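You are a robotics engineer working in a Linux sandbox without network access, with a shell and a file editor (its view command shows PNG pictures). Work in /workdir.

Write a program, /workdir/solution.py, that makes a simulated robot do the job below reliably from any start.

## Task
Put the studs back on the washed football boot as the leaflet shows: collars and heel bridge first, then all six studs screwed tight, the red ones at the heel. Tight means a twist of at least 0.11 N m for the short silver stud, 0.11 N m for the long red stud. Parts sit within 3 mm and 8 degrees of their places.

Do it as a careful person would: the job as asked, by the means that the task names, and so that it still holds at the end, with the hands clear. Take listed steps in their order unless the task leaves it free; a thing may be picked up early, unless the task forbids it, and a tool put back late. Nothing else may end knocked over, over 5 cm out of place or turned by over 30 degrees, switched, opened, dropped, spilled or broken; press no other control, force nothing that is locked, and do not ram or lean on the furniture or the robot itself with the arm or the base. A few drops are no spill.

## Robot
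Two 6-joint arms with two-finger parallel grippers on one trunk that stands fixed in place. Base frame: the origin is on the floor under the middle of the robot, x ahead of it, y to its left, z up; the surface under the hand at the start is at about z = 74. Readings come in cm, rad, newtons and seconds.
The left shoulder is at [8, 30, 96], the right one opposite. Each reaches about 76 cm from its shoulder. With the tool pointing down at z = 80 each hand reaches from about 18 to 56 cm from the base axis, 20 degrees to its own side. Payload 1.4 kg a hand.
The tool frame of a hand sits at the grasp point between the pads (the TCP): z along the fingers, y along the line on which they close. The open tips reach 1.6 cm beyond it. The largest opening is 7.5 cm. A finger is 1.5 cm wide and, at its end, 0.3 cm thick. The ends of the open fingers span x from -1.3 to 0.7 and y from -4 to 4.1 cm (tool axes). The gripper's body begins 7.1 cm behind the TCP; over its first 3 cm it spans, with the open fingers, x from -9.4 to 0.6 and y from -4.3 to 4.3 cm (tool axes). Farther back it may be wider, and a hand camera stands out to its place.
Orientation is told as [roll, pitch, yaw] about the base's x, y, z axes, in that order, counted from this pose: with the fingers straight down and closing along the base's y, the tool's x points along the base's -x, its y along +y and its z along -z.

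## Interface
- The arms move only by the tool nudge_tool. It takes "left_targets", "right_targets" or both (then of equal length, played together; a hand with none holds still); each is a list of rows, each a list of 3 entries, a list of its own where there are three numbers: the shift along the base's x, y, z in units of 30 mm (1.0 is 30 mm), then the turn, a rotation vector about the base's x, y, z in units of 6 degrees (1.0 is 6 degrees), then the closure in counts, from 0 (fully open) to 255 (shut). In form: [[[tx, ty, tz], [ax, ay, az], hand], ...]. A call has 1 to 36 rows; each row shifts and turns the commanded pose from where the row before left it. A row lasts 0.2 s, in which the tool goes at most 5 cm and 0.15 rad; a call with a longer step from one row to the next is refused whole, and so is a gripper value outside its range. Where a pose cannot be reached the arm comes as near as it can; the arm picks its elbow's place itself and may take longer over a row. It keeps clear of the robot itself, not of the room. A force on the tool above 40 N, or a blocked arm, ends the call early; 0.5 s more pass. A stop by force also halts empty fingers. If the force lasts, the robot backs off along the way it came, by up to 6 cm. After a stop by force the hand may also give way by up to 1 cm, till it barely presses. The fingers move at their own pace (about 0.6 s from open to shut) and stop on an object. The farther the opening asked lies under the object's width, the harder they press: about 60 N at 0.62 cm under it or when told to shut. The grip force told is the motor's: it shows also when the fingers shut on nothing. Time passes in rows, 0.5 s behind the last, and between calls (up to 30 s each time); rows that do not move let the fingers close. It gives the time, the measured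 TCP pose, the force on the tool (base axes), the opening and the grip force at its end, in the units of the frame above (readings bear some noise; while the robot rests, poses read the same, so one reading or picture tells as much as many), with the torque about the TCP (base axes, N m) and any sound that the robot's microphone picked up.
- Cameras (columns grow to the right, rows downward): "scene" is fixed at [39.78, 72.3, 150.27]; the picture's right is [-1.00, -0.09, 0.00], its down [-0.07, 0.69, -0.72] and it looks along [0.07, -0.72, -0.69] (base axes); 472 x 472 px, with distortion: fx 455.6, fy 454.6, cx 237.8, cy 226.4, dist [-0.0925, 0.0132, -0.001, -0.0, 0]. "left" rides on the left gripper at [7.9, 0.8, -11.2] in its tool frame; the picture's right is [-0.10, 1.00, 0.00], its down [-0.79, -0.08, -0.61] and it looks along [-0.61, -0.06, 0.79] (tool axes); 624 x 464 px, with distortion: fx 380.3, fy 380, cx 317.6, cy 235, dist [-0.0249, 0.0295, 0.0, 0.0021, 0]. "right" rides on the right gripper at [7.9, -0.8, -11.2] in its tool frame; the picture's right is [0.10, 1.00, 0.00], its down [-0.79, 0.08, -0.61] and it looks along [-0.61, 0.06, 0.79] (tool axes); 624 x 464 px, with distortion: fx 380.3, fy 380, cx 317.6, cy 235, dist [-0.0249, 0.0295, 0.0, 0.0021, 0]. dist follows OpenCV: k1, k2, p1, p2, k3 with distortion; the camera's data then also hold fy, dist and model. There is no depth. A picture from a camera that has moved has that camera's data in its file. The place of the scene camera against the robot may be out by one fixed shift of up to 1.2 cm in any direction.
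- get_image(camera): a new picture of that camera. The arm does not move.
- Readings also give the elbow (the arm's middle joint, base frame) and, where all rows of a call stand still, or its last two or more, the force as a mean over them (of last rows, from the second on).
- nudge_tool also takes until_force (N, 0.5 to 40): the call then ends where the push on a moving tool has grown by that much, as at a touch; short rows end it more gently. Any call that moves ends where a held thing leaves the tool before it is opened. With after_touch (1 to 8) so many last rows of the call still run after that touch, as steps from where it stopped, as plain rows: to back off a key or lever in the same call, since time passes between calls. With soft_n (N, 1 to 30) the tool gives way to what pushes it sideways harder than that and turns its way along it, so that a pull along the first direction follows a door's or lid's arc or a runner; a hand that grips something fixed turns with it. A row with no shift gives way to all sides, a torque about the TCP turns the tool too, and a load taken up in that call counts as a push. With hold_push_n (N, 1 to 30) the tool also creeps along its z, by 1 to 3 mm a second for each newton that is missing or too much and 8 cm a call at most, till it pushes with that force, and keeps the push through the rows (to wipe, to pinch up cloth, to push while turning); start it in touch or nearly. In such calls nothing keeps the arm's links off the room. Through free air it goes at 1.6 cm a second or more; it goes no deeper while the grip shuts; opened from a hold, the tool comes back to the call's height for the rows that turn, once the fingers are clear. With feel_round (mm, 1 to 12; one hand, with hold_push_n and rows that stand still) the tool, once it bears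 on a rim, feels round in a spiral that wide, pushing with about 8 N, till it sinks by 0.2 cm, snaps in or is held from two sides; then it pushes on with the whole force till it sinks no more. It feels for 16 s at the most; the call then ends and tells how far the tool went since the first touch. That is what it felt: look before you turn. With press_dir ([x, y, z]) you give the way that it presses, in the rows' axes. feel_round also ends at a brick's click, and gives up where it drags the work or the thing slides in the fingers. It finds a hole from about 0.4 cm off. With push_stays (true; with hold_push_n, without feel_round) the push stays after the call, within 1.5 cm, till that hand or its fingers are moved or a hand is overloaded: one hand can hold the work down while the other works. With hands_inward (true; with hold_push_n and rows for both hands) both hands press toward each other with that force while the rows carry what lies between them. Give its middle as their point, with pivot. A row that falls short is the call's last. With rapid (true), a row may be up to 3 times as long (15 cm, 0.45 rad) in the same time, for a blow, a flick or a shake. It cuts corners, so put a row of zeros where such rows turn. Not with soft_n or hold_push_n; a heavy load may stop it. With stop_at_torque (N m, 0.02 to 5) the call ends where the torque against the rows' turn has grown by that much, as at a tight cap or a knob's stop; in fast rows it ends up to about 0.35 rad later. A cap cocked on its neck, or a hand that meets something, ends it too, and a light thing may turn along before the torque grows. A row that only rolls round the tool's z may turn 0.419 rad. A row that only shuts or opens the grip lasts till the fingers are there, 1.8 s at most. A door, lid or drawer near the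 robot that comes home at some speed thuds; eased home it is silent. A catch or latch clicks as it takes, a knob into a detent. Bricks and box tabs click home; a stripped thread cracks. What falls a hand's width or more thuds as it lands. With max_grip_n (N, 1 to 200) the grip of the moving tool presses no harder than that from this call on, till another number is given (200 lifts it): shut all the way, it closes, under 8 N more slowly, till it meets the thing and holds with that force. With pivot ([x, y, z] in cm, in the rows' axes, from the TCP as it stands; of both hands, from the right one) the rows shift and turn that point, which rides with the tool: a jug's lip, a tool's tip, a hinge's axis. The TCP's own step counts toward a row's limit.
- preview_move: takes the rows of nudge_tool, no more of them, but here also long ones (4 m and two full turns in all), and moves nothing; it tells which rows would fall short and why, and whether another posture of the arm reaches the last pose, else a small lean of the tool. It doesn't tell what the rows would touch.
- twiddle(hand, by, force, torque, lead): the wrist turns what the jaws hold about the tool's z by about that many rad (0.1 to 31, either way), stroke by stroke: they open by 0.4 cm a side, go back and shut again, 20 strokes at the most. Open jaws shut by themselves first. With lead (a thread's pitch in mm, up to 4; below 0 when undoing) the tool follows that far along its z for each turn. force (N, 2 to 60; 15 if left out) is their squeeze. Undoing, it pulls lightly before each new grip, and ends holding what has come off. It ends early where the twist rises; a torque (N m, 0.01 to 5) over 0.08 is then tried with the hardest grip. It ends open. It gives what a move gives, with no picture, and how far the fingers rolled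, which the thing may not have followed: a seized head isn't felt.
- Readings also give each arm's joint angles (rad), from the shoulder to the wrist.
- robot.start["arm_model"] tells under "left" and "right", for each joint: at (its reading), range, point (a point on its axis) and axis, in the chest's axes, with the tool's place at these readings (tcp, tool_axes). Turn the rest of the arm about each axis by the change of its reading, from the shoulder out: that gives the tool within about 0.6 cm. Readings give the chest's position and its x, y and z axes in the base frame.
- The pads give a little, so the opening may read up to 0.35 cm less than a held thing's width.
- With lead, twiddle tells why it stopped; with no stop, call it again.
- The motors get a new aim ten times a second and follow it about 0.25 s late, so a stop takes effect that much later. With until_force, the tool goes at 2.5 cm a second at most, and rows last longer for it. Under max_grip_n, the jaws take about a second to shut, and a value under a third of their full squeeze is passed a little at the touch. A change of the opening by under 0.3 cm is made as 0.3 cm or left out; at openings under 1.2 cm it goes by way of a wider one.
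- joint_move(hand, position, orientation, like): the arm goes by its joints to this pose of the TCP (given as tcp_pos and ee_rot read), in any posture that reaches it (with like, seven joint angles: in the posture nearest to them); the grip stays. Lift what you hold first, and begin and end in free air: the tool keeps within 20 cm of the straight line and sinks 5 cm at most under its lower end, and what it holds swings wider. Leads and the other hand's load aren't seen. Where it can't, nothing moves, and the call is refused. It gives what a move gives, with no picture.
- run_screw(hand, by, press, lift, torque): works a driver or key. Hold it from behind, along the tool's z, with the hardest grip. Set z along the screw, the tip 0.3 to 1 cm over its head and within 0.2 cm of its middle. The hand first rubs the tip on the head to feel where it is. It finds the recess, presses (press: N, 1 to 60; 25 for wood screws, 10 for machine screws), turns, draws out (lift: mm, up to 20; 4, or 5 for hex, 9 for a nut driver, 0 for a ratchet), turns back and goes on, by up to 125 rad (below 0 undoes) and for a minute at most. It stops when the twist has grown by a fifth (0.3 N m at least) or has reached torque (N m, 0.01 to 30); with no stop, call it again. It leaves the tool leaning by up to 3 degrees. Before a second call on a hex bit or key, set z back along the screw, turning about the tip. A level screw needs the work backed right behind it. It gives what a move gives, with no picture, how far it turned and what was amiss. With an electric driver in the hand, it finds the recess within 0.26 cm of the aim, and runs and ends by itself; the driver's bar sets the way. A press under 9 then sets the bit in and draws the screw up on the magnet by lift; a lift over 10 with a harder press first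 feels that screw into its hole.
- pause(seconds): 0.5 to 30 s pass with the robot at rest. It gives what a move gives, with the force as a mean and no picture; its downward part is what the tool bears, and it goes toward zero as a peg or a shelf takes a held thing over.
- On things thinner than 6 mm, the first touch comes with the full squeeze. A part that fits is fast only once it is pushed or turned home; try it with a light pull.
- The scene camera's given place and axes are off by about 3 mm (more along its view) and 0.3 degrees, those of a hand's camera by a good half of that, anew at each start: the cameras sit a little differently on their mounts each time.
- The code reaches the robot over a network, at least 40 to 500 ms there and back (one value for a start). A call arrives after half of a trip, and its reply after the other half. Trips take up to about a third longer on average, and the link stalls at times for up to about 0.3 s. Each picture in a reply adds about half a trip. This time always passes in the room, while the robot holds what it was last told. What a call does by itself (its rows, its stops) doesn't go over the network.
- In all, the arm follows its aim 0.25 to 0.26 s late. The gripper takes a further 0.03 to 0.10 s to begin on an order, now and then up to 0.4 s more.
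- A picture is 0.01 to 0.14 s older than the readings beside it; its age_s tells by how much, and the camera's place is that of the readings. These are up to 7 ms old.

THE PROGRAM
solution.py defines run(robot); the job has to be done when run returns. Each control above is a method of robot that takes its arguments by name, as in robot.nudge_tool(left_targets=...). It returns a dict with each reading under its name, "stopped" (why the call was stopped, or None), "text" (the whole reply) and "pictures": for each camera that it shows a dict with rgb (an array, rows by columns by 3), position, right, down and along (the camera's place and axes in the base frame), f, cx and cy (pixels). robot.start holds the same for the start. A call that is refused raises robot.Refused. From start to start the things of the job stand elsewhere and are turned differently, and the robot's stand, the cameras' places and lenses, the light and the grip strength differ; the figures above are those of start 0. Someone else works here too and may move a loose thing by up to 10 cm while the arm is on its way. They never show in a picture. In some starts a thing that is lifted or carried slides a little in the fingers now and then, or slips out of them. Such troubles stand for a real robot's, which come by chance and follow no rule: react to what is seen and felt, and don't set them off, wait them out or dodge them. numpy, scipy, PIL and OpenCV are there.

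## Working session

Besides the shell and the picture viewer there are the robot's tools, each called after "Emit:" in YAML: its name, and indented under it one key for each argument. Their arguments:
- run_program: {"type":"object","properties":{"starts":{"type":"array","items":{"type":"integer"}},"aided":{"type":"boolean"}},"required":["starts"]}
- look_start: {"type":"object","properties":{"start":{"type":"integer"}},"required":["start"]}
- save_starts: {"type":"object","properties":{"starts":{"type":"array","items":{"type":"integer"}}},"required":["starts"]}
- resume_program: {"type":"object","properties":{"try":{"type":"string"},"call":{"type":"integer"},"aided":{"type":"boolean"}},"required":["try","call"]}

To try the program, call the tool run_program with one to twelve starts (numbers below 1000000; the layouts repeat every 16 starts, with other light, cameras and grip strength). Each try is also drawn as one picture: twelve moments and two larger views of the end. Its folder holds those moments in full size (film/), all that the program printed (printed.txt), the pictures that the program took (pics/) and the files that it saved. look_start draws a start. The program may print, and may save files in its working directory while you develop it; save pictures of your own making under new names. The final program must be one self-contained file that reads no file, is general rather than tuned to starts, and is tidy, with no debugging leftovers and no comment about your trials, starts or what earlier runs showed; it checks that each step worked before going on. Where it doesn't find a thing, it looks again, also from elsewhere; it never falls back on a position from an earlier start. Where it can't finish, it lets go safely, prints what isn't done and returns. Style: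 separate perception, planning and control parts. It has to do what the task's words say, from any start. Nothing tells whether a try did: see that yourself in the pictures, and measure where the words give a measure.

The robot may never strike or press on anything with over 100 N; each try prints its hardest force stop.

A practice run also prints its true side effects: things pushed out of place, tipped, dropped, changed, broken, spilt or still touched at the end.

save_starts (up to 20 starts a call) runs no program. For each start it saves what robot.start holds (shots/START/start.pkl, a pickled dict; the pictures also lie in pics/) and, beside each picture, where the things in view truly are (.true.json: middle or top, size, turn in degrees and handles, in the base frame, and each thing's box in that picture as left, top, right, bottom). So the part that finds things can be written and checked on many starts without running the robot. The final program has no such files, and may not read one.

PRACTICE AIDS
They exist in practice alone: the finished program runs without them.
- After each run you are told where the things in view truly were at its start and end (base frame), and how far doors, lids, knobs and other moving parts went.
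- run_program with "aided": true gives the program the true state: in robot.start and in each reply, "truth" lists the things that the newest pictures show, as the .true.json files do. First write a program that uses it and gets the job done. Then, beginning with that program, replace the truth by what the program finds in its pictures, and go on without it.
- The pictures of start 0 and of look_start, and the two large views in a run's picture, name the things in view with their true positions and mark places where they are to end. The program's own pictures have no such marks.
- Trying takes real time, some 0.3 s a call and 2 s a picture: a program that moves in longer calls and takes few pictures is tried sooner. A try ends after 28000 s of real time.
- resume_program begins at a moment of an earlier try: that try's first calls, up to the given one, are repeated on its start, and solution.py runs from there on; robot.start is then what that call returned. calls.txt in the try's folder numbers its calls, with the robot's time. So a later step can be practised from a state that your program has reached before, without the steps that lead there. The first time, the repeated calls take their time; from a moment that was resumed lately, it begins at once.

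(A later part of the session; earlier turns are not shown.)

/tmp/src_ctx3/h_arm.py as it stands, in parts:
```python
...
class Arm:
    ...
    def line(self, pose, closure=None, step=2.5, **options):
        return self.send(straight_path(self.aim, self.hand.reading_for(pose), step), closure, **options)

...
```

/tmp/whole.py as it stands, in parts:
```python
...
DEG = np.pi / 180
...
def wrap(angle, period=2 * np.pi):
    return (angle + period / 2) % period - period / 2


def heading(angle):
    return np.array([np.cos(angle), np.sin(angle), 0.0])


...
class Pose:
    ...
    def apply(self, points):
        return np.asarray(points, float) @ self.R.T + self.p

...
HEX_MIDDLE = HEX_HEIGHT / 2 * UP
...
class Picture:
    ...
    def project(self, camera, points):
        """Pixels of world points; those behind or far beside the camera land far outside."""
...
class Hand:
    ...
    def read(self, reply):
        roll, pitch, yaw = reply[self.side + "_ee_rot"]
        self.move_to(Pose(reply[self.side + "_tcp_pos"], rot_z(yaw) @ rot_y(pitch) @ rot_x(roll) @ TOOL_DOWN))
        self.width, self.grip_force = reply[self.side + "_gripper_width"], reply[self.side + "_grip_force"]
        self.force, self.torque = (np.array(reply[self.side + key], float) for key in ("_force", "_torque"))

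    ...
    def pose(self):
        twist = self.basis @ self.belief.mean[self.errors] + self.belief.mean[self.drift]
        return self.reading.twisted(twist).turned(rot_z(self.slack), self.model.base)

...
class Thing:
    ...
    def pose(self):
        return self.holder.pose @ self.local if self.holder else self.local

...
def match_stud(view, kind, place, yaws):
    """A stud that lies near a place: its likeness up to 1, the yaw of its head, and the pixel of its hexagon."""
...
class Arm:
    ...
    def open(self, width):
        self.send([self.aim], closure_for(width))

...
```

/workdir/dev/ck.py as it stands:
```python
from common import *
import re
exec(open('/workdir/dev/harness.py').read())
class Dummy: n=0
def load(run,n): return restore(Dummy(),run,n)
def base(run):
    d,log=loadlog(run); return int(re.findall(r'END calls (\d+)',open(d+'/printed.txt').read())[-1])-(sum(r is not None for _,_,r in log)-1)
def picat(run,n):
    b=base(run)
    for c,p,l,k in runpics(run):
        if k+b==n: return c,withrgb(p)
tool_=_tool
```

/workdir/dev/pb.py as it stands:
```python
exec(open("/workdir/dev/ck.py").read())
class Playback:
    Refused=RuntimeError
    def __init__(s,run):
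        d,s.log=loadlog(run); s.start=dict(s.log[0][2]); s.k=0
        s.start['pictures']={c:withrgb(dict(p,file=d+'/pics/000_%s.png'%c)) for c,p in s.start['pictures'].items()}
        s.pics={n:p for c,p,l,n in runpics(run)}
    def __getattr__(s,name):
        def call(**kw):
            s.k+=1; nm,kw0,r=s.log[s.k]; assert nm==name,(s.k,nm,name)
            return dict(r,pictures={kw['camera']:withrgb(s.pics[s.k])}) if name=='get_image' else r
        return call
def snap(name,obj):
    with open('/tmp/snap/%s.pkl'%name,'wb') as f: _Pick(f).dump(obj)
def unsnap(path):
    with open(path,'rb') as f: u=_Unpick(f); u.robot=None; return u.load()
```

```bash
cd /workdir; cat src/a_geometry.py src/b_models.py
```

```text
import contextlib
import itertools
import re
from collections import Counter, namedtuple

import cv2
import numpy as np
from scipy import ndimage
from scipy.linalg import block_diag
from scipy.signal import find_peaks
from scipy.spatial import ConvexHull

# =============================================================================
# Geometry and kinematics (cm, rad)
# =============================================================================

UP = np.array([0.0, 0.0, 1.0])
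DEG = np.pi / 180
SIDES = ("left", "right")
TOOL_DOWN = np.diag([-1.0, 1.0, -1.0])


def rot_x(a):
    c, s = np.cos(a), np.sin(a)
    return np.array([[1, 0, 0], [0, c, -s], [0, s, c]])


def rot_y(a):
    c, s = np.cos(a), np.sin(a)
    return np.array([[c, 0, s], [0, 1, 0], [-s, 0, c]])


def rot_z(a):
    c, s = np.cos(a), np.sin(a)
    return np.array([[c, -s, 0], [s, c, 0], [0, 0, 1]])


def rot_exp(vector):
    return cv2.Rodrigues(np.asarray(vector, float))[0]


def rot_log(R):
    w = np.array([R[2, 1] - R[1, 2], R[0, 2] - R[2, 0], R[1, 0] - R[0, 1]]) / 2
    sine, cosine = np.linalg.norm(w), (np.trace(R) - 1) / 2
    if sine < 1e-6 and cosine < 0:
        return cv2.Rodrigues(R)[0].ravel()
    return w * np.arctan2(sine, cosine) / max(sine, 1e-12)


def wrap(angle, period=2 * np.pi):
    return (angle + period / 2) % period - period / 2


def heading(angle):
    return np.array([np.cos(angle), np.sin(angle), 0.0])


def bearing(vector):
    return np.arctan2(vector[1], vector[0])


def level_gap(a, b):
    return np.hypot(a[0] - b[0], a[1] - b[1])


class Pose:
    """A rigid placement: position p and rotation R."""

    def __init__(self, p=(0, 0, 0), R=None):
        self.p = np.array(p, float)
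        self.R = np.eye(3) if R is None else R

    def __matmul__(self, other):
        return Pose(self.p + self.R @ other.p, self.R @ other.R)

    def inverse(self):
        return Pose(-self.R.T @ self.p, self.R.T)

    def apply(self, points):
        return np.asarray(points, float) @ self.R.T + self.p

    def local(self, points):
        return (np.asarray(points, float) - self.p) @ self.R

    def shifted(self, shift):
        return Pose(self.p + shift, self.R)

    def turned(self, R, about):
        return Pose(about + R @ (self.p - about), R @ self.R)

    def twisted(self, twist):
        return Pose(self.p + twist[:3], rot_exp(twist[3:]) @ self.R)

    def twist_to(self, other):
        return np.r_[other.p - self.p, rot_log(other.R @ self.R.T)]


def tool_rotation(yaw, tilt, roll=0.0):
    """Fingers tilted forward from straight down, toward the bearing yaw."""
    return rot_z(yaw) @ rot_y(-tilt) @ rot_z(roll) @ TOOL_DOWN


def pinch(point, yaw, tilt):
    """The tool's pose with the fingers' ends on both sides of a point and no lower than it."""
    R = tool_rotation(yaw, tilt)
    corners = np.array([[0.6, 0, 1.56], [-0.37, 0, 1.56]]) @ R.T
    middle = R @ [0.11 + 0.37 * np.clip(tilt / (30 * DEG), -0.25, 1), 0, 1.56]
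    return Pose(np.array(point, float) - [middle[0], middle[1], corners[:, 2].min()], R)


class Kinematics:
    """Closed-form model of one arm: swing, shoulder, elbow, wrist pitch, wrist yaw, roll."""

    SHOULDER_OUT, UPPER_ARM, WRIST_LINK = 2.0, 26.4, 7.4
    FOREARM = np.array([24.5, 0.0, 6.0])
    FLANGE = np.array([[0.0, 0, 1], [0, 1, 0], [-1, 0, 0]])
    WRIST_TO_TCP = np.array([4.4, 0.0, 16.635])
    LOW = np.array([-2.5, -1.5, 0.36, -1.51, -1.51, -2.03])
    HIGH = np.array([2.5, 2.03, 3.0, 1.51, 1.51, 2.03])

    def __init__(self, side):
        self.base = np.array([6.0, 30.0 if side == "left" else -30.0, 96.0])

    def chain(self, q):
        """The tool's pose, and a point on each joint's axis with that axis."""
        R = rot_z(q[0])
        shoulder, across = self.base + R[:, 0] * self.SHOULDER_OUT, R[:, 1]
        R = R @ rot_y(q[1])
        elbow = shoulder + R[:, 2] * self.UPPER_ARM
        R = R @ rot_y(q[2] - np.pi / 2)
        wrist = elbow + R @ self.FOREARM
        R = R @ rot_y(q[3])
        hand, yaw_axis = wrist + R[:, 0] * self.WRIST_LINK, R[:, 2]
        R = R @ rot_z(q[4]) @ rot_x(q[5]) @ self.FLANGE
        points = np.array([self.base, shoulder, elbow, wrist, hand, hand])
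        axes = np.array([UP, across, across, across, yaw_axis, R[:, 2]])
        return Pose(hand + R @ self.WRIST_TO_TCP, R), points, axes

    def forward(self, q):
        return self.chain(q)[0]

    def solve(self, pose, least_bend=0.0):
        """Joint angles for a pose; beyond reach, those of the arm stretched toward it."""
        hand = pose.p - pose.R @ self.WRIST_TO_TCP - self.base
        swing = bearing(hand)
        M = rot_z(-swing) @ pose.R @ self.FLANGE.T
        pitch = np.arctan2(-M[2, 0], M[0, 0])
        out = np.hypot(*hand[:2]) - self.SHOULDER_OUT - self.WRIST_LINK * np.cos(pitch)
        rise = hand[2] + self.WRIST_LINK * np.sin(pitch)
        a, b = self.UPPER_ARM, np.linalg.norm(self.FOREARM)
        bend = np.arccos(np.clip((out**2 + rise**2 - a * a - b * b) / (2 * a * b), -1, np.cos(least_bend)))
        shoulder = np.arctan2(out, rise) - np.arctan2(b * np.sin(bend), a + b * np.cos(bend))
        elbow = bend + np.arctan2(self.FOREARM[2], self.FOREARM[0])
        return np.array([swing, shoulder, elbow, pitch - shoulder - elbow + np.pi / 2,
                         np.arcsin(np.clip(M[1, 0], -1, 1)), np.arctan2(-M[1, 2], M[1, 1])])

    def attainable(self, pose):
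        """The pose itself, or one that is drawn in and turned as far as the reach and the joints' ranges ask."""
        for _ in range(4):
            q = self.solve(pose, least_bend=0.27)
            kept = np.clip(q, self.LOW + 0.01, self.HIGH - 0.01)
            if np.array_equal(q, kept):
                break
            pose = Pose(pose.p, self.forward(kept).R)
        return self.forward(kept)

    def spare_reach(self, q):
        bend = q[2] - np.arctan2(self.FOREARM[2], self.FOREARM[0])
        return (self.UPPER_ARM + np.linalg.norm(self.FOREARM)) * (1 - np.cos(bend / 2))

    def ease(self, q):
        """1 or more well inside the joints' ranges and the reach, below 0 outside."""
        return min(np.min(q - self.LOW) / 0.2, np.min(self.HIGH - q) / 0.2, (self.spare_reach(q) - 0.4) / 1.8)

    def links(self, q):
        """Spheres (x, y, z, radius) that fill the arm from the middle of the upper arm to the wrist."""
        _, points, axes = self.chain(q)
        centres = np.vstack([np.linspace(points[1], points[2], 6)[3:], np.linspace(points[2], points[3], 7)[1:],
                             points[4], points[4] + 4.5 * axes[4]])
        return np.c_[centres, [4.0] * 9 + [3.4] * 2]

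    def error_basis(self, q):
        """Tool twists for joint offsets, a skewed gripper mount and sag, in units of their spread."""
        tool, points, axes = self.chain(q)
        joints = np.c_[np.cross(axes, tool.p - points), axes].T
        mount = np.kron(np.eye(2), tool.R)
        weight_at = points[5] + 7 * tool.R[:, 2]
        load = np.sum(axes * np.cross(weight_at - points, -UP), axis=1) / 30
        return np.c_[joints * [0.02, 0.015, 0.02, 0.04, 0.04, 0.04],
                     mount * [0.5, 0.5, 0.5, 0.04, 0.04, 0.04],
                     (joints * load)[:, 1:5] * [0.015, 0.02, 0.04, 0.04],
                     np.eye(6) * [0.3, 0.3, 0.3, 0.006, 0.006, 0.006]]


ARMS = {side: Kinematics(side) for side in SIDES}

# =============================================================================
# Shapes of the things and of the hand
# =============================================================================

TABLE_Z = 74.0
SEAT_HEIGHT = 15.3              # the pads on the sole, above the table
COLLAR_HEIGHT = 1.0
BLOCK_HEIGHT = 2.0
SHANK_LENGTH = 1.1
HEX_HEIGHT = 0.72
SOCKETS = np.array([[2.0, 0, 0], [-2.0, 0, 0], [2.9, -12.8, 0], [-3.3, -12.8, 0],
                    [2.5, -18.8, 0], [-1.9, -18.8, 0]])
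BLOCK_HOLES = np.array([[x, y, BLOCK_HEIGHT] for x in (-4.5, 0, 4.5) for y in (2.3, -2.3)])
FINGER_END = np.array([0.3, 0.0, 1.56])


def lathe(*profile, sides=32, at=(0, 0)):
    """Points of a body of revolution, from (radius, height) pairs."""
    angles = np.arange(sides) * 2 * np.pi / sides
    return np.vstack([np.c_[at[0] + r * np.cos(angles), at[1] + r * np.sin(angles), np.full(sides, z)]
                      for r, z in profile])


def box(xs, ys, zs):
    return np.array(list(itertools.product(xs, ys, zs)), float)


class Shape:
    """A union of convex pieces, with marks on its surface; hue names the colour by which it is told."""

    def __init__(self, hue, *pieces, marks=()):
        self.hue, self.pieces, self.marks = hue, pieces, marks
        self.faces = [np.unique(ConvexHull(piece).equations.round(4), axis=0) for piece in pieces]
        points = np.vstack(pieces)
        self.middle = (points.min(0) + points.max(0)) / 2
        self.radius = np.linalg.norm(points - self.middle, axis=1).max()

    def blocks(self, eye, points, grow, skip=None):
        """Which of the points are hidden from the eye (both in the shape's own frame)."""
        hidden = np.zeros(len(points), bool)
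        for k, faces in enumerate(self.faces):
            start = faces[:, :3] @ eye + faces[:, 3] - grow
            slope = (points - eye) @ faces[:, :3].T
            t = -start / np.where(np.abs(slope) < 1e-9, 1e-9, slope)
            enter = np.where(slope < 0, t, 0).max(axis=1)
            leave = np.where(slope >= 0, t, 1).min(axis=1)
            hidden |= (enter < leave) if skip is None else (enter < leave) & (skip != k)
        return hidden

    def distance(self, points):
        """A lower bound on each point's distance from the shape."""
        return np.min([(points @ f[:, :3].T + f[:, 3]).max(axis=1) for f in self.faces], axis=0)


FINGER_TIP = np.vstack([box((-0.37, 0.6), (0, 0.29), (1.56,)), box((-1.4, 0.6), (0, 0.52), (0.5,))])
FINGER_BLADE = np.vstack([box((-1.4, 0.6), (0, 0.6), (0.6,)), box((-4.2, 0.6), (0, 1.7), (-2.5,)),
                          box((-8.5, 0.6), (0, 2.6), (-5.6, -6.8))])
FINGERS = [(sign, Shape(hue, piece * [1, sign, 1]))
           for hue, piece in (("dark", FINGER_TIP), (None, FINGER_BLADE)) for sign in (1, -1)]
PALM = Shape(None, box((-9.4, 0.6), (-5.0, 5.0), (-5.5, -10.0)))


def gripper_parts(width):
    return [(shape, Pose([0, sign * width / 2, 0])) for sign, shape in FINGERS] + [(PALM, Pose())]


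def hand_spheres(width):
    """Spheres (x, y, z, radius) in tool axes that fill fingers, palm, wrist and camera."""
    finger = np.array([[0.1, 0.15, 1.0, 0.3], [-0.4, 0.3, -0.3, 0.7], [-0.5, 0.8, -2.5, 1.0], [-3.0, 0.8, -2.6, 1.0],
                       [-0.7, 1.3, -5.6, 1.3], [-4.0, 1.3, -5.6, 1.3], [-7.2, 1.3, -6.0, 1.3], [-8.7, 0.6, -6.3, 0.7],
                       [-8.7, 2.1, -6.3, 0.7]]) + [0, width / 2, 0, 0]
    body = [[x, y, -8.5, 2.0] for x in (-7.4, -4.4, -1.4) for y in (-2.8, 2.8)] + [[-4.4, 0, -12.5, 3.2]]
    body += [[-8.5, y, -7.6, 1.0] for y in (-3.7, -1.3, 1.3, 3.7)]
    camera = [[2.0, 0, -12.5, 0.8], [5.0, 0, -12.5, 0.8], [8.5, 0.8, -12.0, 1.4], [8.5, -0.8, -12.0, 1.4]]
    return np.vstack([finger, finger * [1, -1, 1, 1], body, camera])


def slab(low, high, *discs):
    return np.vstack([lathe((r, low), (r, high), sides=12, at=(x, y)) for x, y, r in discs])


BOSS = Shape("brass", lathe((0.46, 0.4), (0.36, 0.5)))
COLLAR = Shape("yellow", lathe((1.01, 0), (1.06, 0.06), (1.06, 0.8), (0.83, COLLAR_HEIGHT)))
RING = Shape("white", lathe((1.02, 0), (1.06, 0.05), (1.06, 0.8), (0.87, COLLAR_HEIGHT)),
             marks=[lathe(circle) for circle in ((1.06, 0.8), (0.87, COLLAR_HEIGHT), (0.43, COLLAR_HEIGHT))])
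BAR = Shape(None, box((-1, 1), (-0.6, 0.6), (0, 0.85)))
RED_HEAD = Shape("red", lathe((0.75, 0), (0.75, HEX_HEIGHT), (0.45, 1.65), (0.35, 1.7), sides=16))
SILVER_HEAD = Shape(None, lathe((0.7, 0), (0.7, HEX_HEIGHT), (0.3, 1.2), sides=16))
SHANK = lathe((0.23, 0), (0.23, 0.08 - SHANK_LENGTH), (0.17, 0.02 - SHANK_LENGTH), sides=12)
SILVER_CAP = lathe((0.7, HEX_HEIGHT), (0.55, 1.04), (0.25, 1.26), sides=12)
RED_CAP = lathe((0.63, HEX_HEIGHT), (0.45, 1.65), (0.35, 1.7), sides=12)
WHOLE_SILVER_STUD = Shape("white", SHANK, lathe((0.74, 0), (0.74, HEX_HEIGHT), sides=16), SILVER_CAP, marks=[lathe((0.74, 0))])
STUD_FACETS = {kind: [ConvexHull(piece) for piece in (SHANK, lathe((0.76, 0), (0.76, HEX_HEIGHT), sides=6), cap)]
               for kind, cap in (("silver stud", SILVER_CAP), ("red stud", RED_CAP))}
HEX_MIDDLE = HEX_HEIGHT / 2 * UP
BLOCK = Shape("wood", slab(0, BLOCK_HEIGHT, *[(x, y, 0.4) for x in (-6.1, 6.1) for y in (-3.8, 3.8)]))
BOOT = Shape(None,
             np.vstack([slab(-2.2, -0.3, (0, 0.3, 3.9), (-0.2, -13, 5.0), (0.3, -19.7, 4.2)),
                        slab(-8.6, -8.5, (0, 0.4, 3.4), (0, -5, 3.0)), slab(-5.1, -5, (0, -19, 2.8))]),
             box((-5.5, 5.5), (3.2, -21.4), (-SEAT_HEIGHT, 1.2 - SEAT_HEIGHT)),
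             lathe((3.0, -14.3), (1.5, -8), sides=8, at=(0, -2)), lathe((1.3, -14.3), (1.3, -4), sides=8, at=(0, -18.7)))
BOOT_MIDDLE = np.array([0.0, -9.5, 0.0])
LEAFLET = Shape(None, np.array([[x, y, z] for x, z in ((0, 0), (15.3, 26.5), (19.3, 0)) for y in (-21.0, 21.0)]))
PAGE_SHADES = np.array([[int(shade) for shade in row] for row in """
    878777788777788788899  878777788778888878899  799997898568998789978  868999999999999999999
    722348979999989998999  733336555699879866679  865346444477555655557  899986444477455555556
    888887666788655666568  689858779999988788889  899887333557999999999  888888322323575555469
    887788323323653222227  865567433333874334459  754446876434889999999  765556777777778888888
    """.split()], float).ravel()
PAGE_POINTS = np.array([[15.3 * up, y, 26.5 * up] for up in np.arange(15.5, 0, -1) / 16 for y in range(20, -21, -2)])
PLATFORM = Shape(None, box((-12, 17), (-42, 42), (83, 87.5)), box((-12, -2), (-5, 5), (87, 150)),
                 *[lathe((6.6, 87), (6.6, 101), sides=12, at=arm.base) for arm in ARMS.values()])
SHAPES = {"collar": [(COLLAR, Pose())], "silver stud": [(SILVER_HEAD, Pose())], "red stud": [(RED_HEAD, Pose())],
          "bridge": [(RING, Pose([2, 0, 0])), (RING, Pose([-2, 0, 0])), (BAR, Pose())]}
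HELD_SHAPES = {**SHAPES, "silver stud": [(WHOLE_SILVER_STUD, Pose())]}


def resting(kind, place, yaw):
    """The pose of a part that rests on the table; a stud lies on its side with its head toward the yaw."""
    ground = Pose([*place[:2], TABLE_Z], rot_z(yaw))
    return ground @ Pose([-HEX_HEIGHT / 2, 0, 0.67], rot_y(np.pi / 2)) if kind in STUD_FACETS else ground
```

```bash
cd /workdir; cat src/c_vision.py src/d_belief.py
```

```text
# =============================================================================
# Perception: pictures
# =============================================================================

class Picture:
    """One picture with its lens, and colour maps made from it on demand."""

    def __init__(self, data):
        self.focal = np.array([data["f"], data.get("fy", data["f"])], float)
        self.centre = np.array([data["cx"], data["cy"]], float)
        self.dist = np.array(data.get("dist", np.zeros(5)), float)
        u, _, v = np.linalg.svd(np.array([data["right"], data["down"], data["along"]], float).T)
        self.told = Pose(data["position"], u @ v)
        rgb = np.asarray(data["rgb"], np.float32)[..., :3]
        self.size = np.array(rgb.shape[1::-1])
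        grey = rgb.mean(axis=2)
        mid = (grey > 45) & (grey < 215)
        cast = np.median(rgb[mid] / grey[mid, None], axis=0) if mid.any() else np.ones(3, np.float32)
        self.rgb = cv2.GaussianBlur(rgb / cast, (0, 0), 0.6)
        self.grey = self.rgb.mean(axis=2)
        self.maps = {}

    def project(self, camera, points):
        """Pixels of world points; those behind or far beside the camera land far outside."""
        q = camera.local(np.atleast_2d(points))
        xy = q[:, :2] / np.maximum(q[:, 2:], 1e-3)
        xy[q[:, 2] < 0.5] = 9.0
        x, y = np.clip(xy, -1.5, 1.5).T
        k1, k2, p1, p2, k3 = self.dist
        rr = np.minimum(x * x + y * y, 2.0)
        gain = 1 + rr * (k1 + rr * (k2 + rr * k3))
        bent = xy * gain[:, None] + np.c_[2 * p1 * x * y + p2 * (rr + 2 * x * x),
                                          p1 * (rr + 2 * y * y) + 2 * p2 * x * y]
        return bent * self.focal + self.centre

    def pixel_rate(self, camera, points):
        """Change of each point's pixel with its world position (n x 2 x 3)."""
        here = self.project(camera, points)
        return np.stack([(self.project(camera, points + step) - here) / 1e-3
                         for step in 1e-3 * np.eye(3)], axis=2)

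    def rays(self, camera, pixels):
        lens = np.array([[self.focal[0], 0, self.centre[0]], [0, self.focal[1], self.centre[1]], [0, 0, 1]])
        xy = cv2.undistortPoints(np.array(pixels, float).reshape(-1, 1, 2), lens, self.dist).reshape(-1, 2)
        rays = np.c_[xy, np.ones(len(xy))] @ camera.R.T
        return rays / np.linalg.norm(rays, axis=1, keepdims=True)

    def on_level(self, camera, pixels, z):
        rays = self.rays(camera, pixels)
        return camera.p + rays * ((z - camera.p[2]) / np.minimum(rays[:, 2:], -1e-3))

    def contains(self, pixels, border=4):
        return np.all((pixels >= border) & (pixels < self.size - border), axis=1)

    def colour(self, hue):
        """Two maps of a hue: one that drops by about 1 across its outline, one linear in light."""
        if hue not in self.maps:
            r, g, b = np.moveaxis(self.rgb, 2, 0)
            if hue == "yellow":
                maps = np.clip(((g - b) / (g + 20) - 0.06) / 0.14, 0, 1), g - b
            elif hue == "brass":
                maps = np.log(np.maximum(r - b, 0) + 25) / 0.8, r - 0.9 * b
            elif hue == "red":
                maps = np.clip(((r - g) / (r + 20) - 0.3) / 0.2, 0, 1), r - 1.3 * g
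            elif hue == "wood":
                maps = np.clip(((r - b) / (r + 20) - 0.12) / 0.18, 0, 1), r - b
            elif hue == "white":
                maps = np.log(self.grey + 20) / 0.2, self.grey
            else:
                maps = -np.log(self.grey + 20) / 0.3, -self.grey
            self.maps[hue] = maps
        return self.maps[hue]


def sample(image, pixels):
    flat = np.asarray(pixels, float).reshape(-1, 2)
    values = ndimage.map_coordinates(image, flat.T[::-1], order=1, mode="nearest")
    return values.reshape(np.shape(pixels)[:-1])


def peak(scores):
    """The place of a map's highest score, counted from the map's middle, and that score."""
    v, u = np.unravel_index(scores.argmax(), scores.shape)
    return np.array([u, v], float) - len(scores) // 2, float(scores[v, u])


class Outline:
    """Points along the visible silhouette and marks of a shape, with their pixels and outward normals."""

    def __init__(self, picture, camera, shape, pose, covers=()):
        points, normals, owners = [np.zeros((0, 3))], [np.zeros((0, 2))], [np.zeros(0)]
        for k, piece in enumerate((*shape.pieces, *shape.marks)):
            if camera.local(pose.apply(piece))[:, 2].min() < 1.5:
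                continue
            pixels = picture.project(camera, pose.apply(piece))
            ring = cv2.convexHull(pixels.astype(np.float32), returnPoints=False).ravel()
            after = np.roll(ring, -1)
            edges = pixels[after] - pixels[ring]
            lengths = np.linalg.norm(edges, axis=1) + 1e-9
            ends = np.cumsum(lengths)
            n = int(np.clip(ends[-1] / 2.5, 12, 32 + ends[-1] / 40))
            along = (np.arange(n) + 0.5) / n * ends[-1]
            i = np.searchsorted(ends, along)
            part = 1 - (ends[i] - along) / lengths[i]
            points.append(piece[ring[i]] + part[:, None] * (piece[after[i]] - piece[ring[i]]))
            normals.append(edges[i, ::-1] * [1, -1] / lengths[i, None])
            owners.append(np.full(n, k))
        self.points, self.normals, owners = np.vstack(points), np.vstack(normals), np.concatenate(owners)
        eye = pose.local(camera.p)
        self.keep(~np.where(owners < len(shape.pieces), shape.blocks(eye, eye + 1.5 * (self.points - eye), 0.04, owners),
                            shape.blocks(eye, self.points, -0.03)))
        self.whole = max(len(self.points), 1)
        world = pose.apply(self.points)
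        seen = picture.contains(picture.project(camera, world), 6)
        for cover, place in covers:
            seen &= ~cover.blocks(place.local(camera.p), place.local(world), 0.05)
        self.keep(seen)
        self.pixels = picture.project(camera, pose.apply(self.points))

    def keep(self, chosen):
        self.points, self.normals = self.points[chosen], self.normals[chosen]
        if hasattr(self, "pixels"):
            self.pixels = self.pixels[chosen]

    def matches(self, picture, hue, reach):
        """How many of the points lie on an edge of the hue, for each shift in the picture up to reach."""
        pad = reach + 4
        share = np.pad(picture.colour(hue)[0], pad, mode="edge")
        total = np.zeros((2 * reach + 1,) * 2, np.float32)
        for pixel, normal in zip(self.pixels, self.normals):
            (u, v), (a, b) = (np.rint(pixel + side * normal).astype(int) + pad - reach for side in (-1.5, 2.5))
            drop = share[v:v + len(total), u:u + len(total)] - share[b:b + len(total), a:a + len(total)]
            total += np.clip(np.abs(drop) if hue == "white" else drop, -0.5, 1)
        return cv2.GaussianBlur(total, (0, 0), 1.0)

    def edges(self, picture, hue, reach):
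        """How far out along each normal the true edge lies, and which edges are clear."""
        steps = np.arange(-reach - 3, reach + 3.01, 0.5)
        aside = self.normals[:, ::-1] * [1, -1]
        lines = self.pixels[:, None] + steps[:, None] * self.normals[:, None]
        share, strength = (np.mean([sample(image, lines + k * aside[:, None]) for k in (-1, 0, 1)], axis=0)
                           for image in picture.colour(hue))
        drop = ndimage.correlate1d(share, [0.25] * 4 + [0] + [-0.25] * 4, axis=1)
        sense = np.sign(drop) if hue == "white" else np.ones_like(drop)      # white may be lighter or darker
        drop = np.minimum(drop * sense, 1.0)
        rough = np.argmax(np.where(np.abs(steps) <= reach, drop - 0.03 * np.abs(steps), -9), axis=1)
        fall = -np.gradient(strength, axis=1) * np.take_along_axis(sense, rough[:, None], axis=1)
        near = np.abs(steps - steps[rough, None] + 0.25) <= 2.3
        fall = np.maximum(fall, 0) * near
        fall = np.maximum(fall - 0.5 * fall.max(axis=1, keepdims=True), 0) + 1e-9 * near
        return fall @ steps / fall.sum(axis=1), drop[np.arange(len(rough)), rough] > 0.35

# =============================================================================
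# Perception: one Kalman filter over the arms' errors and the places of things
# =============================================================================

Match = namedtuple("Match", "weight target rate shift")
MATCH_NOISE = np.eye(2) * 1.5**2


def carried(rate, lever):
    """Rate of a frame's twist, taken about a point that lies at lever from its origin."""
    return np.vstack([rate[:3] + np.cross(rate[3:].T, lever).T, rate[3:]])


class Belief:
    """Mean and covariance of all unknowns; each hand, camera and thing owns a slot in them."""

    def __init__(self):
        self.mean, self.cov = np.zeros(0), np.zeros((0, 0))

    @property
    def state(self):
        return self.mean.copy(), self.cov.copy()

    def restore(self, state):
        self.mean, self.cov = state

    def new_slot(self, spread):
        first, count = len(self.mean), len(spread)
        self.mean, self.cov = np.pad(self.mean, (0, count)), np.pad(self.cov, (0, count))
        slot = slice(first, first + count)
        self.loosen(slot, spread)
        return slot

    def rate(self, slot, columns):
        rate = np.zeros((len(columns), len(self.mean)))
        rate[:, slot] = columns
        return rate

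    def loosen(self, slot, spread, *directions):
        rows = np.vstack([np.diag(spread), *directions])
        self.cov[slot, slot] += rows.T @ rows

    def fade(self, slot, kept):
        self.mean[slot] *= kept
        self.cov[slot] *= kept
        self.cov[:, slot] *= kept

    def derive(self, slot, rate):
        """Restart a slot at zero, as uncertain as the given function of all unknowns."""
        change = np.eye(len(self.mean))
        change[slot] = rate
        self.mean[slot] = 0
        self.cov = change @ self.cov @ change.T

    def correct(self, rate, miss, noise, prior=None):
        """Take in measurements that miss their prediction; with prior, as a step of an iteration."""
        mean, cov = prior or (self.mean, self.cov)
        gain = np.linalg.solve(rate @ cov @ rate.T + noise, rate @ cov).T
        self.mean = mean + gain @ (miss + rate @ (self.mean - mean))
        cov = cov - gain @ rate @ cov
        self.cov = (cov + cov.T) / 2


class Hand:
    """Where a tool truly is: its reading, the arm's smooth error, the swing joint's play, and a drift."""

    DRIFT = np.array([0.06] * 3 + [0.004] * 3)
    PLAY = 0.0028

    def __init__(self, belief, side):
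        self.belief, self.side, self.model = belief, side, ARMS[side]
        self.errors = belief.new_slot(np.ones(22))
        self.drift = belief.new_slot(self.DRIFT)
        self.reading = self.q = self.basis = self.force = self.torque = None
        self.width = self.grip_force = self.slack = 0.0

    def read(self, reply):
        roll, pitch, yaw = reply[self.side + "_ee_rot"]
        self.move_to(Pose(reply[self.side + "_tcp_pos"], rot_z(yaw) @ rot_y(pitch) @ rot_x(roll) @ TOOL_DOWN))
        self.width, self.grip_force = reply[self.side + "_gripper_width"], reply[self.side + "_grip_force"]
        self.force, self.torque = (np.array(reply[self.side + key], float) for key in ("_force", "_torque"))

    def move_to(self, reading):
        q = self.model.solve(reading)
        if self.reading is not None:
            step = self.reading.twist_to(reading)
            moved = np.linalg.norm(step[:3]) + 10 * np.linalg.norm(step[3:])
            kept = np.exp(-(moved + 3 * min(moved, 0.4)) / 10)
            self.belief.fade(self.drift, kept)
            self.belief.loosen(self.drift, self.DRIFT * np.sqrt(1 - kept**2))
            self.slack = np.clip(self.slack - (q[0] - self.q[0]), -self.PLAY, self.PLAY)
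        self.reading, self.q, self.basis = reading, q, self.model.error_basis(q)

    @property
    def pose(self):
        twist = self.basis @ self.belief.mean[self.errors] + self.belief.mean[self.drift]
        return self.reading.twisted(twist).turned(rot_z(self.slack), self.model.base)

    def rate(self):
        return self.belief.rate(self.errors, self.basis) + self.belief.rate(self.drift, np.eye(6))

    def reading_for(self, pose):
        """What the motors will read when the tool truly is at the pose, the play aside."""
        reading = pose
        for _ in range(3):
            error = self.model.error_basis(self.model.solve(reading)) @ self.belief.mean[self.errors]
            reading = pose.twisted(-error - self.belief.mean[self.drift])
        return reading

    def joints_for(self, pose):
        return self.model.solve(self.reading_for(pose))

    def pose_at(self, q):
        return self.model.forward(q).twisted(self.model.error_basis(q) @ self.belief.mean[self.errors])

    def body(self, q, spheres):
        """The arm's spheres at these joint readings, after those that are given in tool axes."""
        return np.vstack([np.c_[self.pose_at(q).apply(spheres[:, :3]), spheres[:, 3]], self.model.links(q)])


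class Thing:
    """A rigid body or camera that stands in the room or rides on a holder; parts are (shape, place) pairs."""

    def __init__(self, belief, pose, spread, parts=(), holder=None):
        self.belief, self.nominal, self.parts, self.holder = belief, pose, parts, holder
        self.slot = belief.new_slot(spread)

    @property
    def local(self):
        return self.nominal.twisted(self.belief.mean[self.slot])

    @property
    def pose(self):
        return self.holder.pose @ self.local if self.holder else self.local

    def rate(self):
        if not self.holder:
            return self.belief.rate(self.slot, np.eye(6))
        base = self.holder.pose
        return (self.belief.rate(self.slot, np.kron(np.eye(2), base.R))
                + carried(self.holder.rate(), base.R @ self.local.p))

    def hand_to(self, holder):
        """From now on it rides on the holder, or stands in the room if that is None."""
        pose, rate = self.pose, self.rate()
        if holder:
            base = holder.pose
            rate = np.kron(np.eye(2), base.R.T) @ (rate - carried(holder.rate(), pose.p - base.p))
            pose = base.inverse() @ pose
        self.belief.derive(self.slot, rate)
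        self.nominal, self.holder = pose, holder

    def put(self, pose, spread, holder=None):
        """Forget what was known and assume the pose, given in the holder's frame."""
        self.belief.fade(self.slot, 0.0)
        self.belief.loosen(self.slot, spread)
        self.nominal, self.holder = pose, holder

    def solids(self):
        pose = self.pose
        return [(shape, pose @ place) for shape, place in self.parts]


class View:
    """A picture from a known camera; fits the outlines of things to it and so corrects the belief."""

    def __init__(self, picture, camera, room, grippers, spheres):
        self.picture, self.camera, self.room, self.belief = picture, camera, room, camera.belief
        self.grippers, self.spheres = grippers, spheres

    def free(self, covers):
        """A mask of the pixels that show neither the robot nor any of these things."""
        picture, camera = self.picture, self.camera.pose
        free = np.ones(picture.grey.shape, np.uint8)
        for shape, pose in [solid for thing in (*self.grippers, *covers) if thing for solid in thing.solids()]:
            for piece in shape.pieces:
                points = pose.apply(piece)
                points = points[camera.local(points)[:, 2] > 0.6]
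                if len(points) > 2:
                    cv2.fillConvexPoly(free, cv2.convexHull(np.int32(np.rint(picture.project(camera, points)))), 0)
        for *centre, radius in self.spheres:
            depth = camera.local(centre)[2]
            if depth > 2 * radius:
                pixel = np.rint(picture.project(camera, centre)[0])
                cv2.circle(free, (int(pixel[0]), int(pixel[1])), int(picture.focal[0] * (radius + 1.5) / depth), 0, -1)
        return cv2.erode(free, np.ones((7, 7), np.uint8), borderValue=0)

    def outline(self, thing, part):
        shape, place = part
        covers = [solid for other in (*self.grippers, *self.room.things())
                  for solid, own in zip(other.solids(), other.parts) if (other, own) != (thing, part)]
        outline = Outline(self.picture, self.camera.pose, shape, thing.pose @ place, covers)
        return outline if len(outline.points) >= np.clip(0.3 * outline.whole, 8, 13) else None

    def pixel_rate(self, thing, points):
        """Change of the pixels of a thing's world points with all unknowns (n x 2 x unknowns)."""
        camera = self.camera.pose
        rate = carried(thing.rate(), camera.p - thing.pose.p) - self.camera.rate()
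        slope = self.picture.pixel_rate(camera, points)
        return np.concatenate([slope, np.cross((points - camera.p)[:, None], slope)], axis=2) @ rate

    def tie(self, thing, points, pixels, noise=2.0):
        """Correct the belief so that points of a thing fall on these pixels."""
        prior = self.belief.state
        for _ in range(3):
            world = thing.pose.apply(points)
            miss = (pixels - self.picture.project(self.camera.pose, world)).ravel()
            self.belief.correct(np.vstack(self.pixel_rate(thing, world)), miss, np.eye(len(miss)) * noise**2, prior)

    def candidates(self, targets):
        """The likeliest match of each target that shows within its uncertainty, the best first."""
        matches = []
        for thing, part in targets:
            outline = self.outline(thing, part)
            if outline:
                rate = self.pixel_rate(thing, (thing.pose @ part[1]).apply([part[0].middle]))[0]
                doubt = rate @ self.belief.cov @ rate.T + MATCH_NOISE
                reach = int(min(3.5 * np.sqrt(doubt.max()), 45))
                shifts = np.mgrid[-reach:reach + 1, -reach:reach + 1][::-1]
                oddness = np.einsum("ivu,ij,jvu->vu", shifts, np.linalg.inv(doubt), shifts)
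                shift, score = peak(outline.matches(self.picture, part[0].hue, reach) / len(outline.points) - 0.012 * oddness)
                if score > 0.37:
                    matches.append(Match(score * min(len(outline.points), 24), (thing, part), rate, shift))
        return sorted(matches, key=lambda match: -match.weight)

    def lock_on(self, targets):
        """Match one target after another, from the first match that explains most; gives those that were found."""
        prior, firsts = self.belief.state, self.candidates(targets)
        best = ([], prior)
        for k in range(min(len(firsts), 4)):
            self.belief.restore(prior)
            found, pending = [], firsts[k:] + firsts[:k]
            while pending:
                found.append(pending[0])
                self.belief.correct(pending[0].rate, pending[0].shift, MATCH_NOISE)
                pending = self.candidates([match.target for match in pending[1:]])
            best = max(best, (found, self.belief.state), key=lambda chain: sum(match.weight for match in chain[0]))
            if len(found) == len(firsts):
                break
        self.belief.restore(best[1])
        return [match.target for match in best[0]]

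    def edge_terms(self, thing, part, reach):
        outline = self.outline(thing, part)
        if not outline:
            return None
        miss, clear = outline.edges(self.picture, part[0].hue, reach)
        if clear.sum() < 6:
            return None
        points, normals, miss = outline.points[clear], outline.normals[clear], miss[clear]
        rate = np.einsum("ni,nij->nj", normals, self.pixel_rate(thing, (thing.pose @ part[1]).apply(points)))
        noise = np.diag(0.4**2 * (1 + (miss / (0.3 * reach))**2)) + 0.3**2 + 0.2**2 * normals @ normals.T
        return rate, miss, noise, np.sum(np.abs(miss) < 1.2) / len(clear)

    def agreement(self, thing):
        """The share of a thing's visible outline that lies where it is believed to."""
        terms = [self.edge_terms(thing, part, 4) for part in thing.parts if part[0].hue]
        return max(term[3] if term else 0.0 for term in terms)

    def fit(self, *things):
        """Gives, for each thing, the shares of its parts' visible outlines that fit."""
        prior = self.belief.state
        found = self.lock_on([(thing, part) for thing in things for part in thing.parts if part[0].hue])
        for reach, least in ((4, 0), (3, 0), (2, 0.25), (2, 0.35)):
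            terms = [(thing, *term) for thing, part in found for term in [self.edge_terms(thing, part, reach)]
                     if term and term[3] >= least]
            if not terms:
                self.belief.restore(prior)
                break
            _, rates, misses, noises, _ = zip(*terms)
            self.belief.correct(np.vstack(rates), np.concatenate(misses), block_diag(*noises), prior)
        return {thing: [term[4] for term in terms if term[0] is thing] for thing in things}

    def fit_widely(self, things, slot, *spreads):
        """Fit with more doubt about one slot; the result is kept, and True given, only where an outline fits well."""
        prior = self.belief.state
        self.belief.loosen(slot, *spreads)
        good = any(share > 0.65 for shares in self.fit(*things).values() for share in shares)
        if not good:
            self.belief.restore(prior)
        return good
```

```bash
cd /workdir/dev; cat > t54.py <<'E'
exec(open("/workdir/dev/pb.py").read())
from multiprocessing import Pool
yaws=np.arange(0,360,8)*DEG
def one(f):
    v,a,part,tr=unsnap(f)
    if not tr: return
    p=part.pose.apply(HEX_MIDDLE); true=(tr[0]['yaw']-90)*DEG
    S=np.array([match_stud(v,part.kind,p,[y])[0] for y in yaws])
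    u=v.picture.project(v.camera.pose,p)[0]; s=v.picture.focal[0]/np.linalg.norm(v.camera.pose.p-p)
    crop=cv2.resize(cv2.getRectSubPix(v.picture.rgb,(int(4*s),)*2,tuple(u)),(150,150),interpolation=cv2.INTER_CUBIC)
    crop=np.ascontiguousarray(np.clip(crop,0,255).astype(np.uint8))
    for y,c in ((true,(0,255,0)),(yaws[S.argmax()],(255,0,0))):
        d=v.picture.project(v.camera.pose,p+heading(y))[0]-u; d=d/np.linalg.norm(d)
        cv2.line(crop,tuple(np.int32(75+d*(55 if c[1] else 65))),tuple(np.int32(75+d*(65 if c[1] else 75))),c,2)
    return f.split('/')[-2][-3:]+f[-9:-4],'near' if a=='near' else 'far' if a and a[0]>1 else 'last' if a else 'over',S,true,crop,tr[0]
R=[r for r in Pool(8).map(one,sorted(glob.glob('/workdir/runs/040*/snap_*.pkl'))) if r]
_pickle.dump(R,open('/tmp/t54.pkl','wb'))
G=[]
for r in R:
    if r[1]=='far': G.append([])
    G[-1].append(r)
rows=[]
for g in G:
    true=g[0][3]; e=lambda S:int(wrap(yaws[S.argmax()]-true)/DEG)
    out=[e(r[2]) for r in g],e(g[0][2]+g[1][2]),e(g[0][2]+g[2][2]),e(g[1][2]+g[2][2]),e(sum(r[2] for r in g[:3]))
    if max(map(abs,out[0]))>25:
        print(g[0][0],out,g[0][5]['tilt']); rows.append(np.hstack([r[4] for r in g[:5]]))
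cv2.imwrite('/workdir/pics/m.png',np.vstack(rows)[...,::-1])
E
python t54.py
```

```text
133_0129 ([174, -170, -177, -177, 174], 174, 174, -177, 174) 90
133_0166 ([176, 168, 176, 176, 176], 176, 176, 176, 176) 90
133_0198 ([-178, -178, -178, -178, -178], -178, -178, -178, -178) 90
142_0022 ([13, 6, 6, -1, -178], 6, 6, 6, 6) 90
142_0057 ([-1, -1, -1, 6, 174], -1, -1, -1, -1) 90
142_0129 ([70, -1, -1, -18, -1], -9, -1, -1, -1) 90
145_0097 ([49, -6, -6, 0, -6], 49, 57, -6, -6) 90
145_0131 ([13, 45, -3, 4, 4], 4, 4, -3, 4) 90
```

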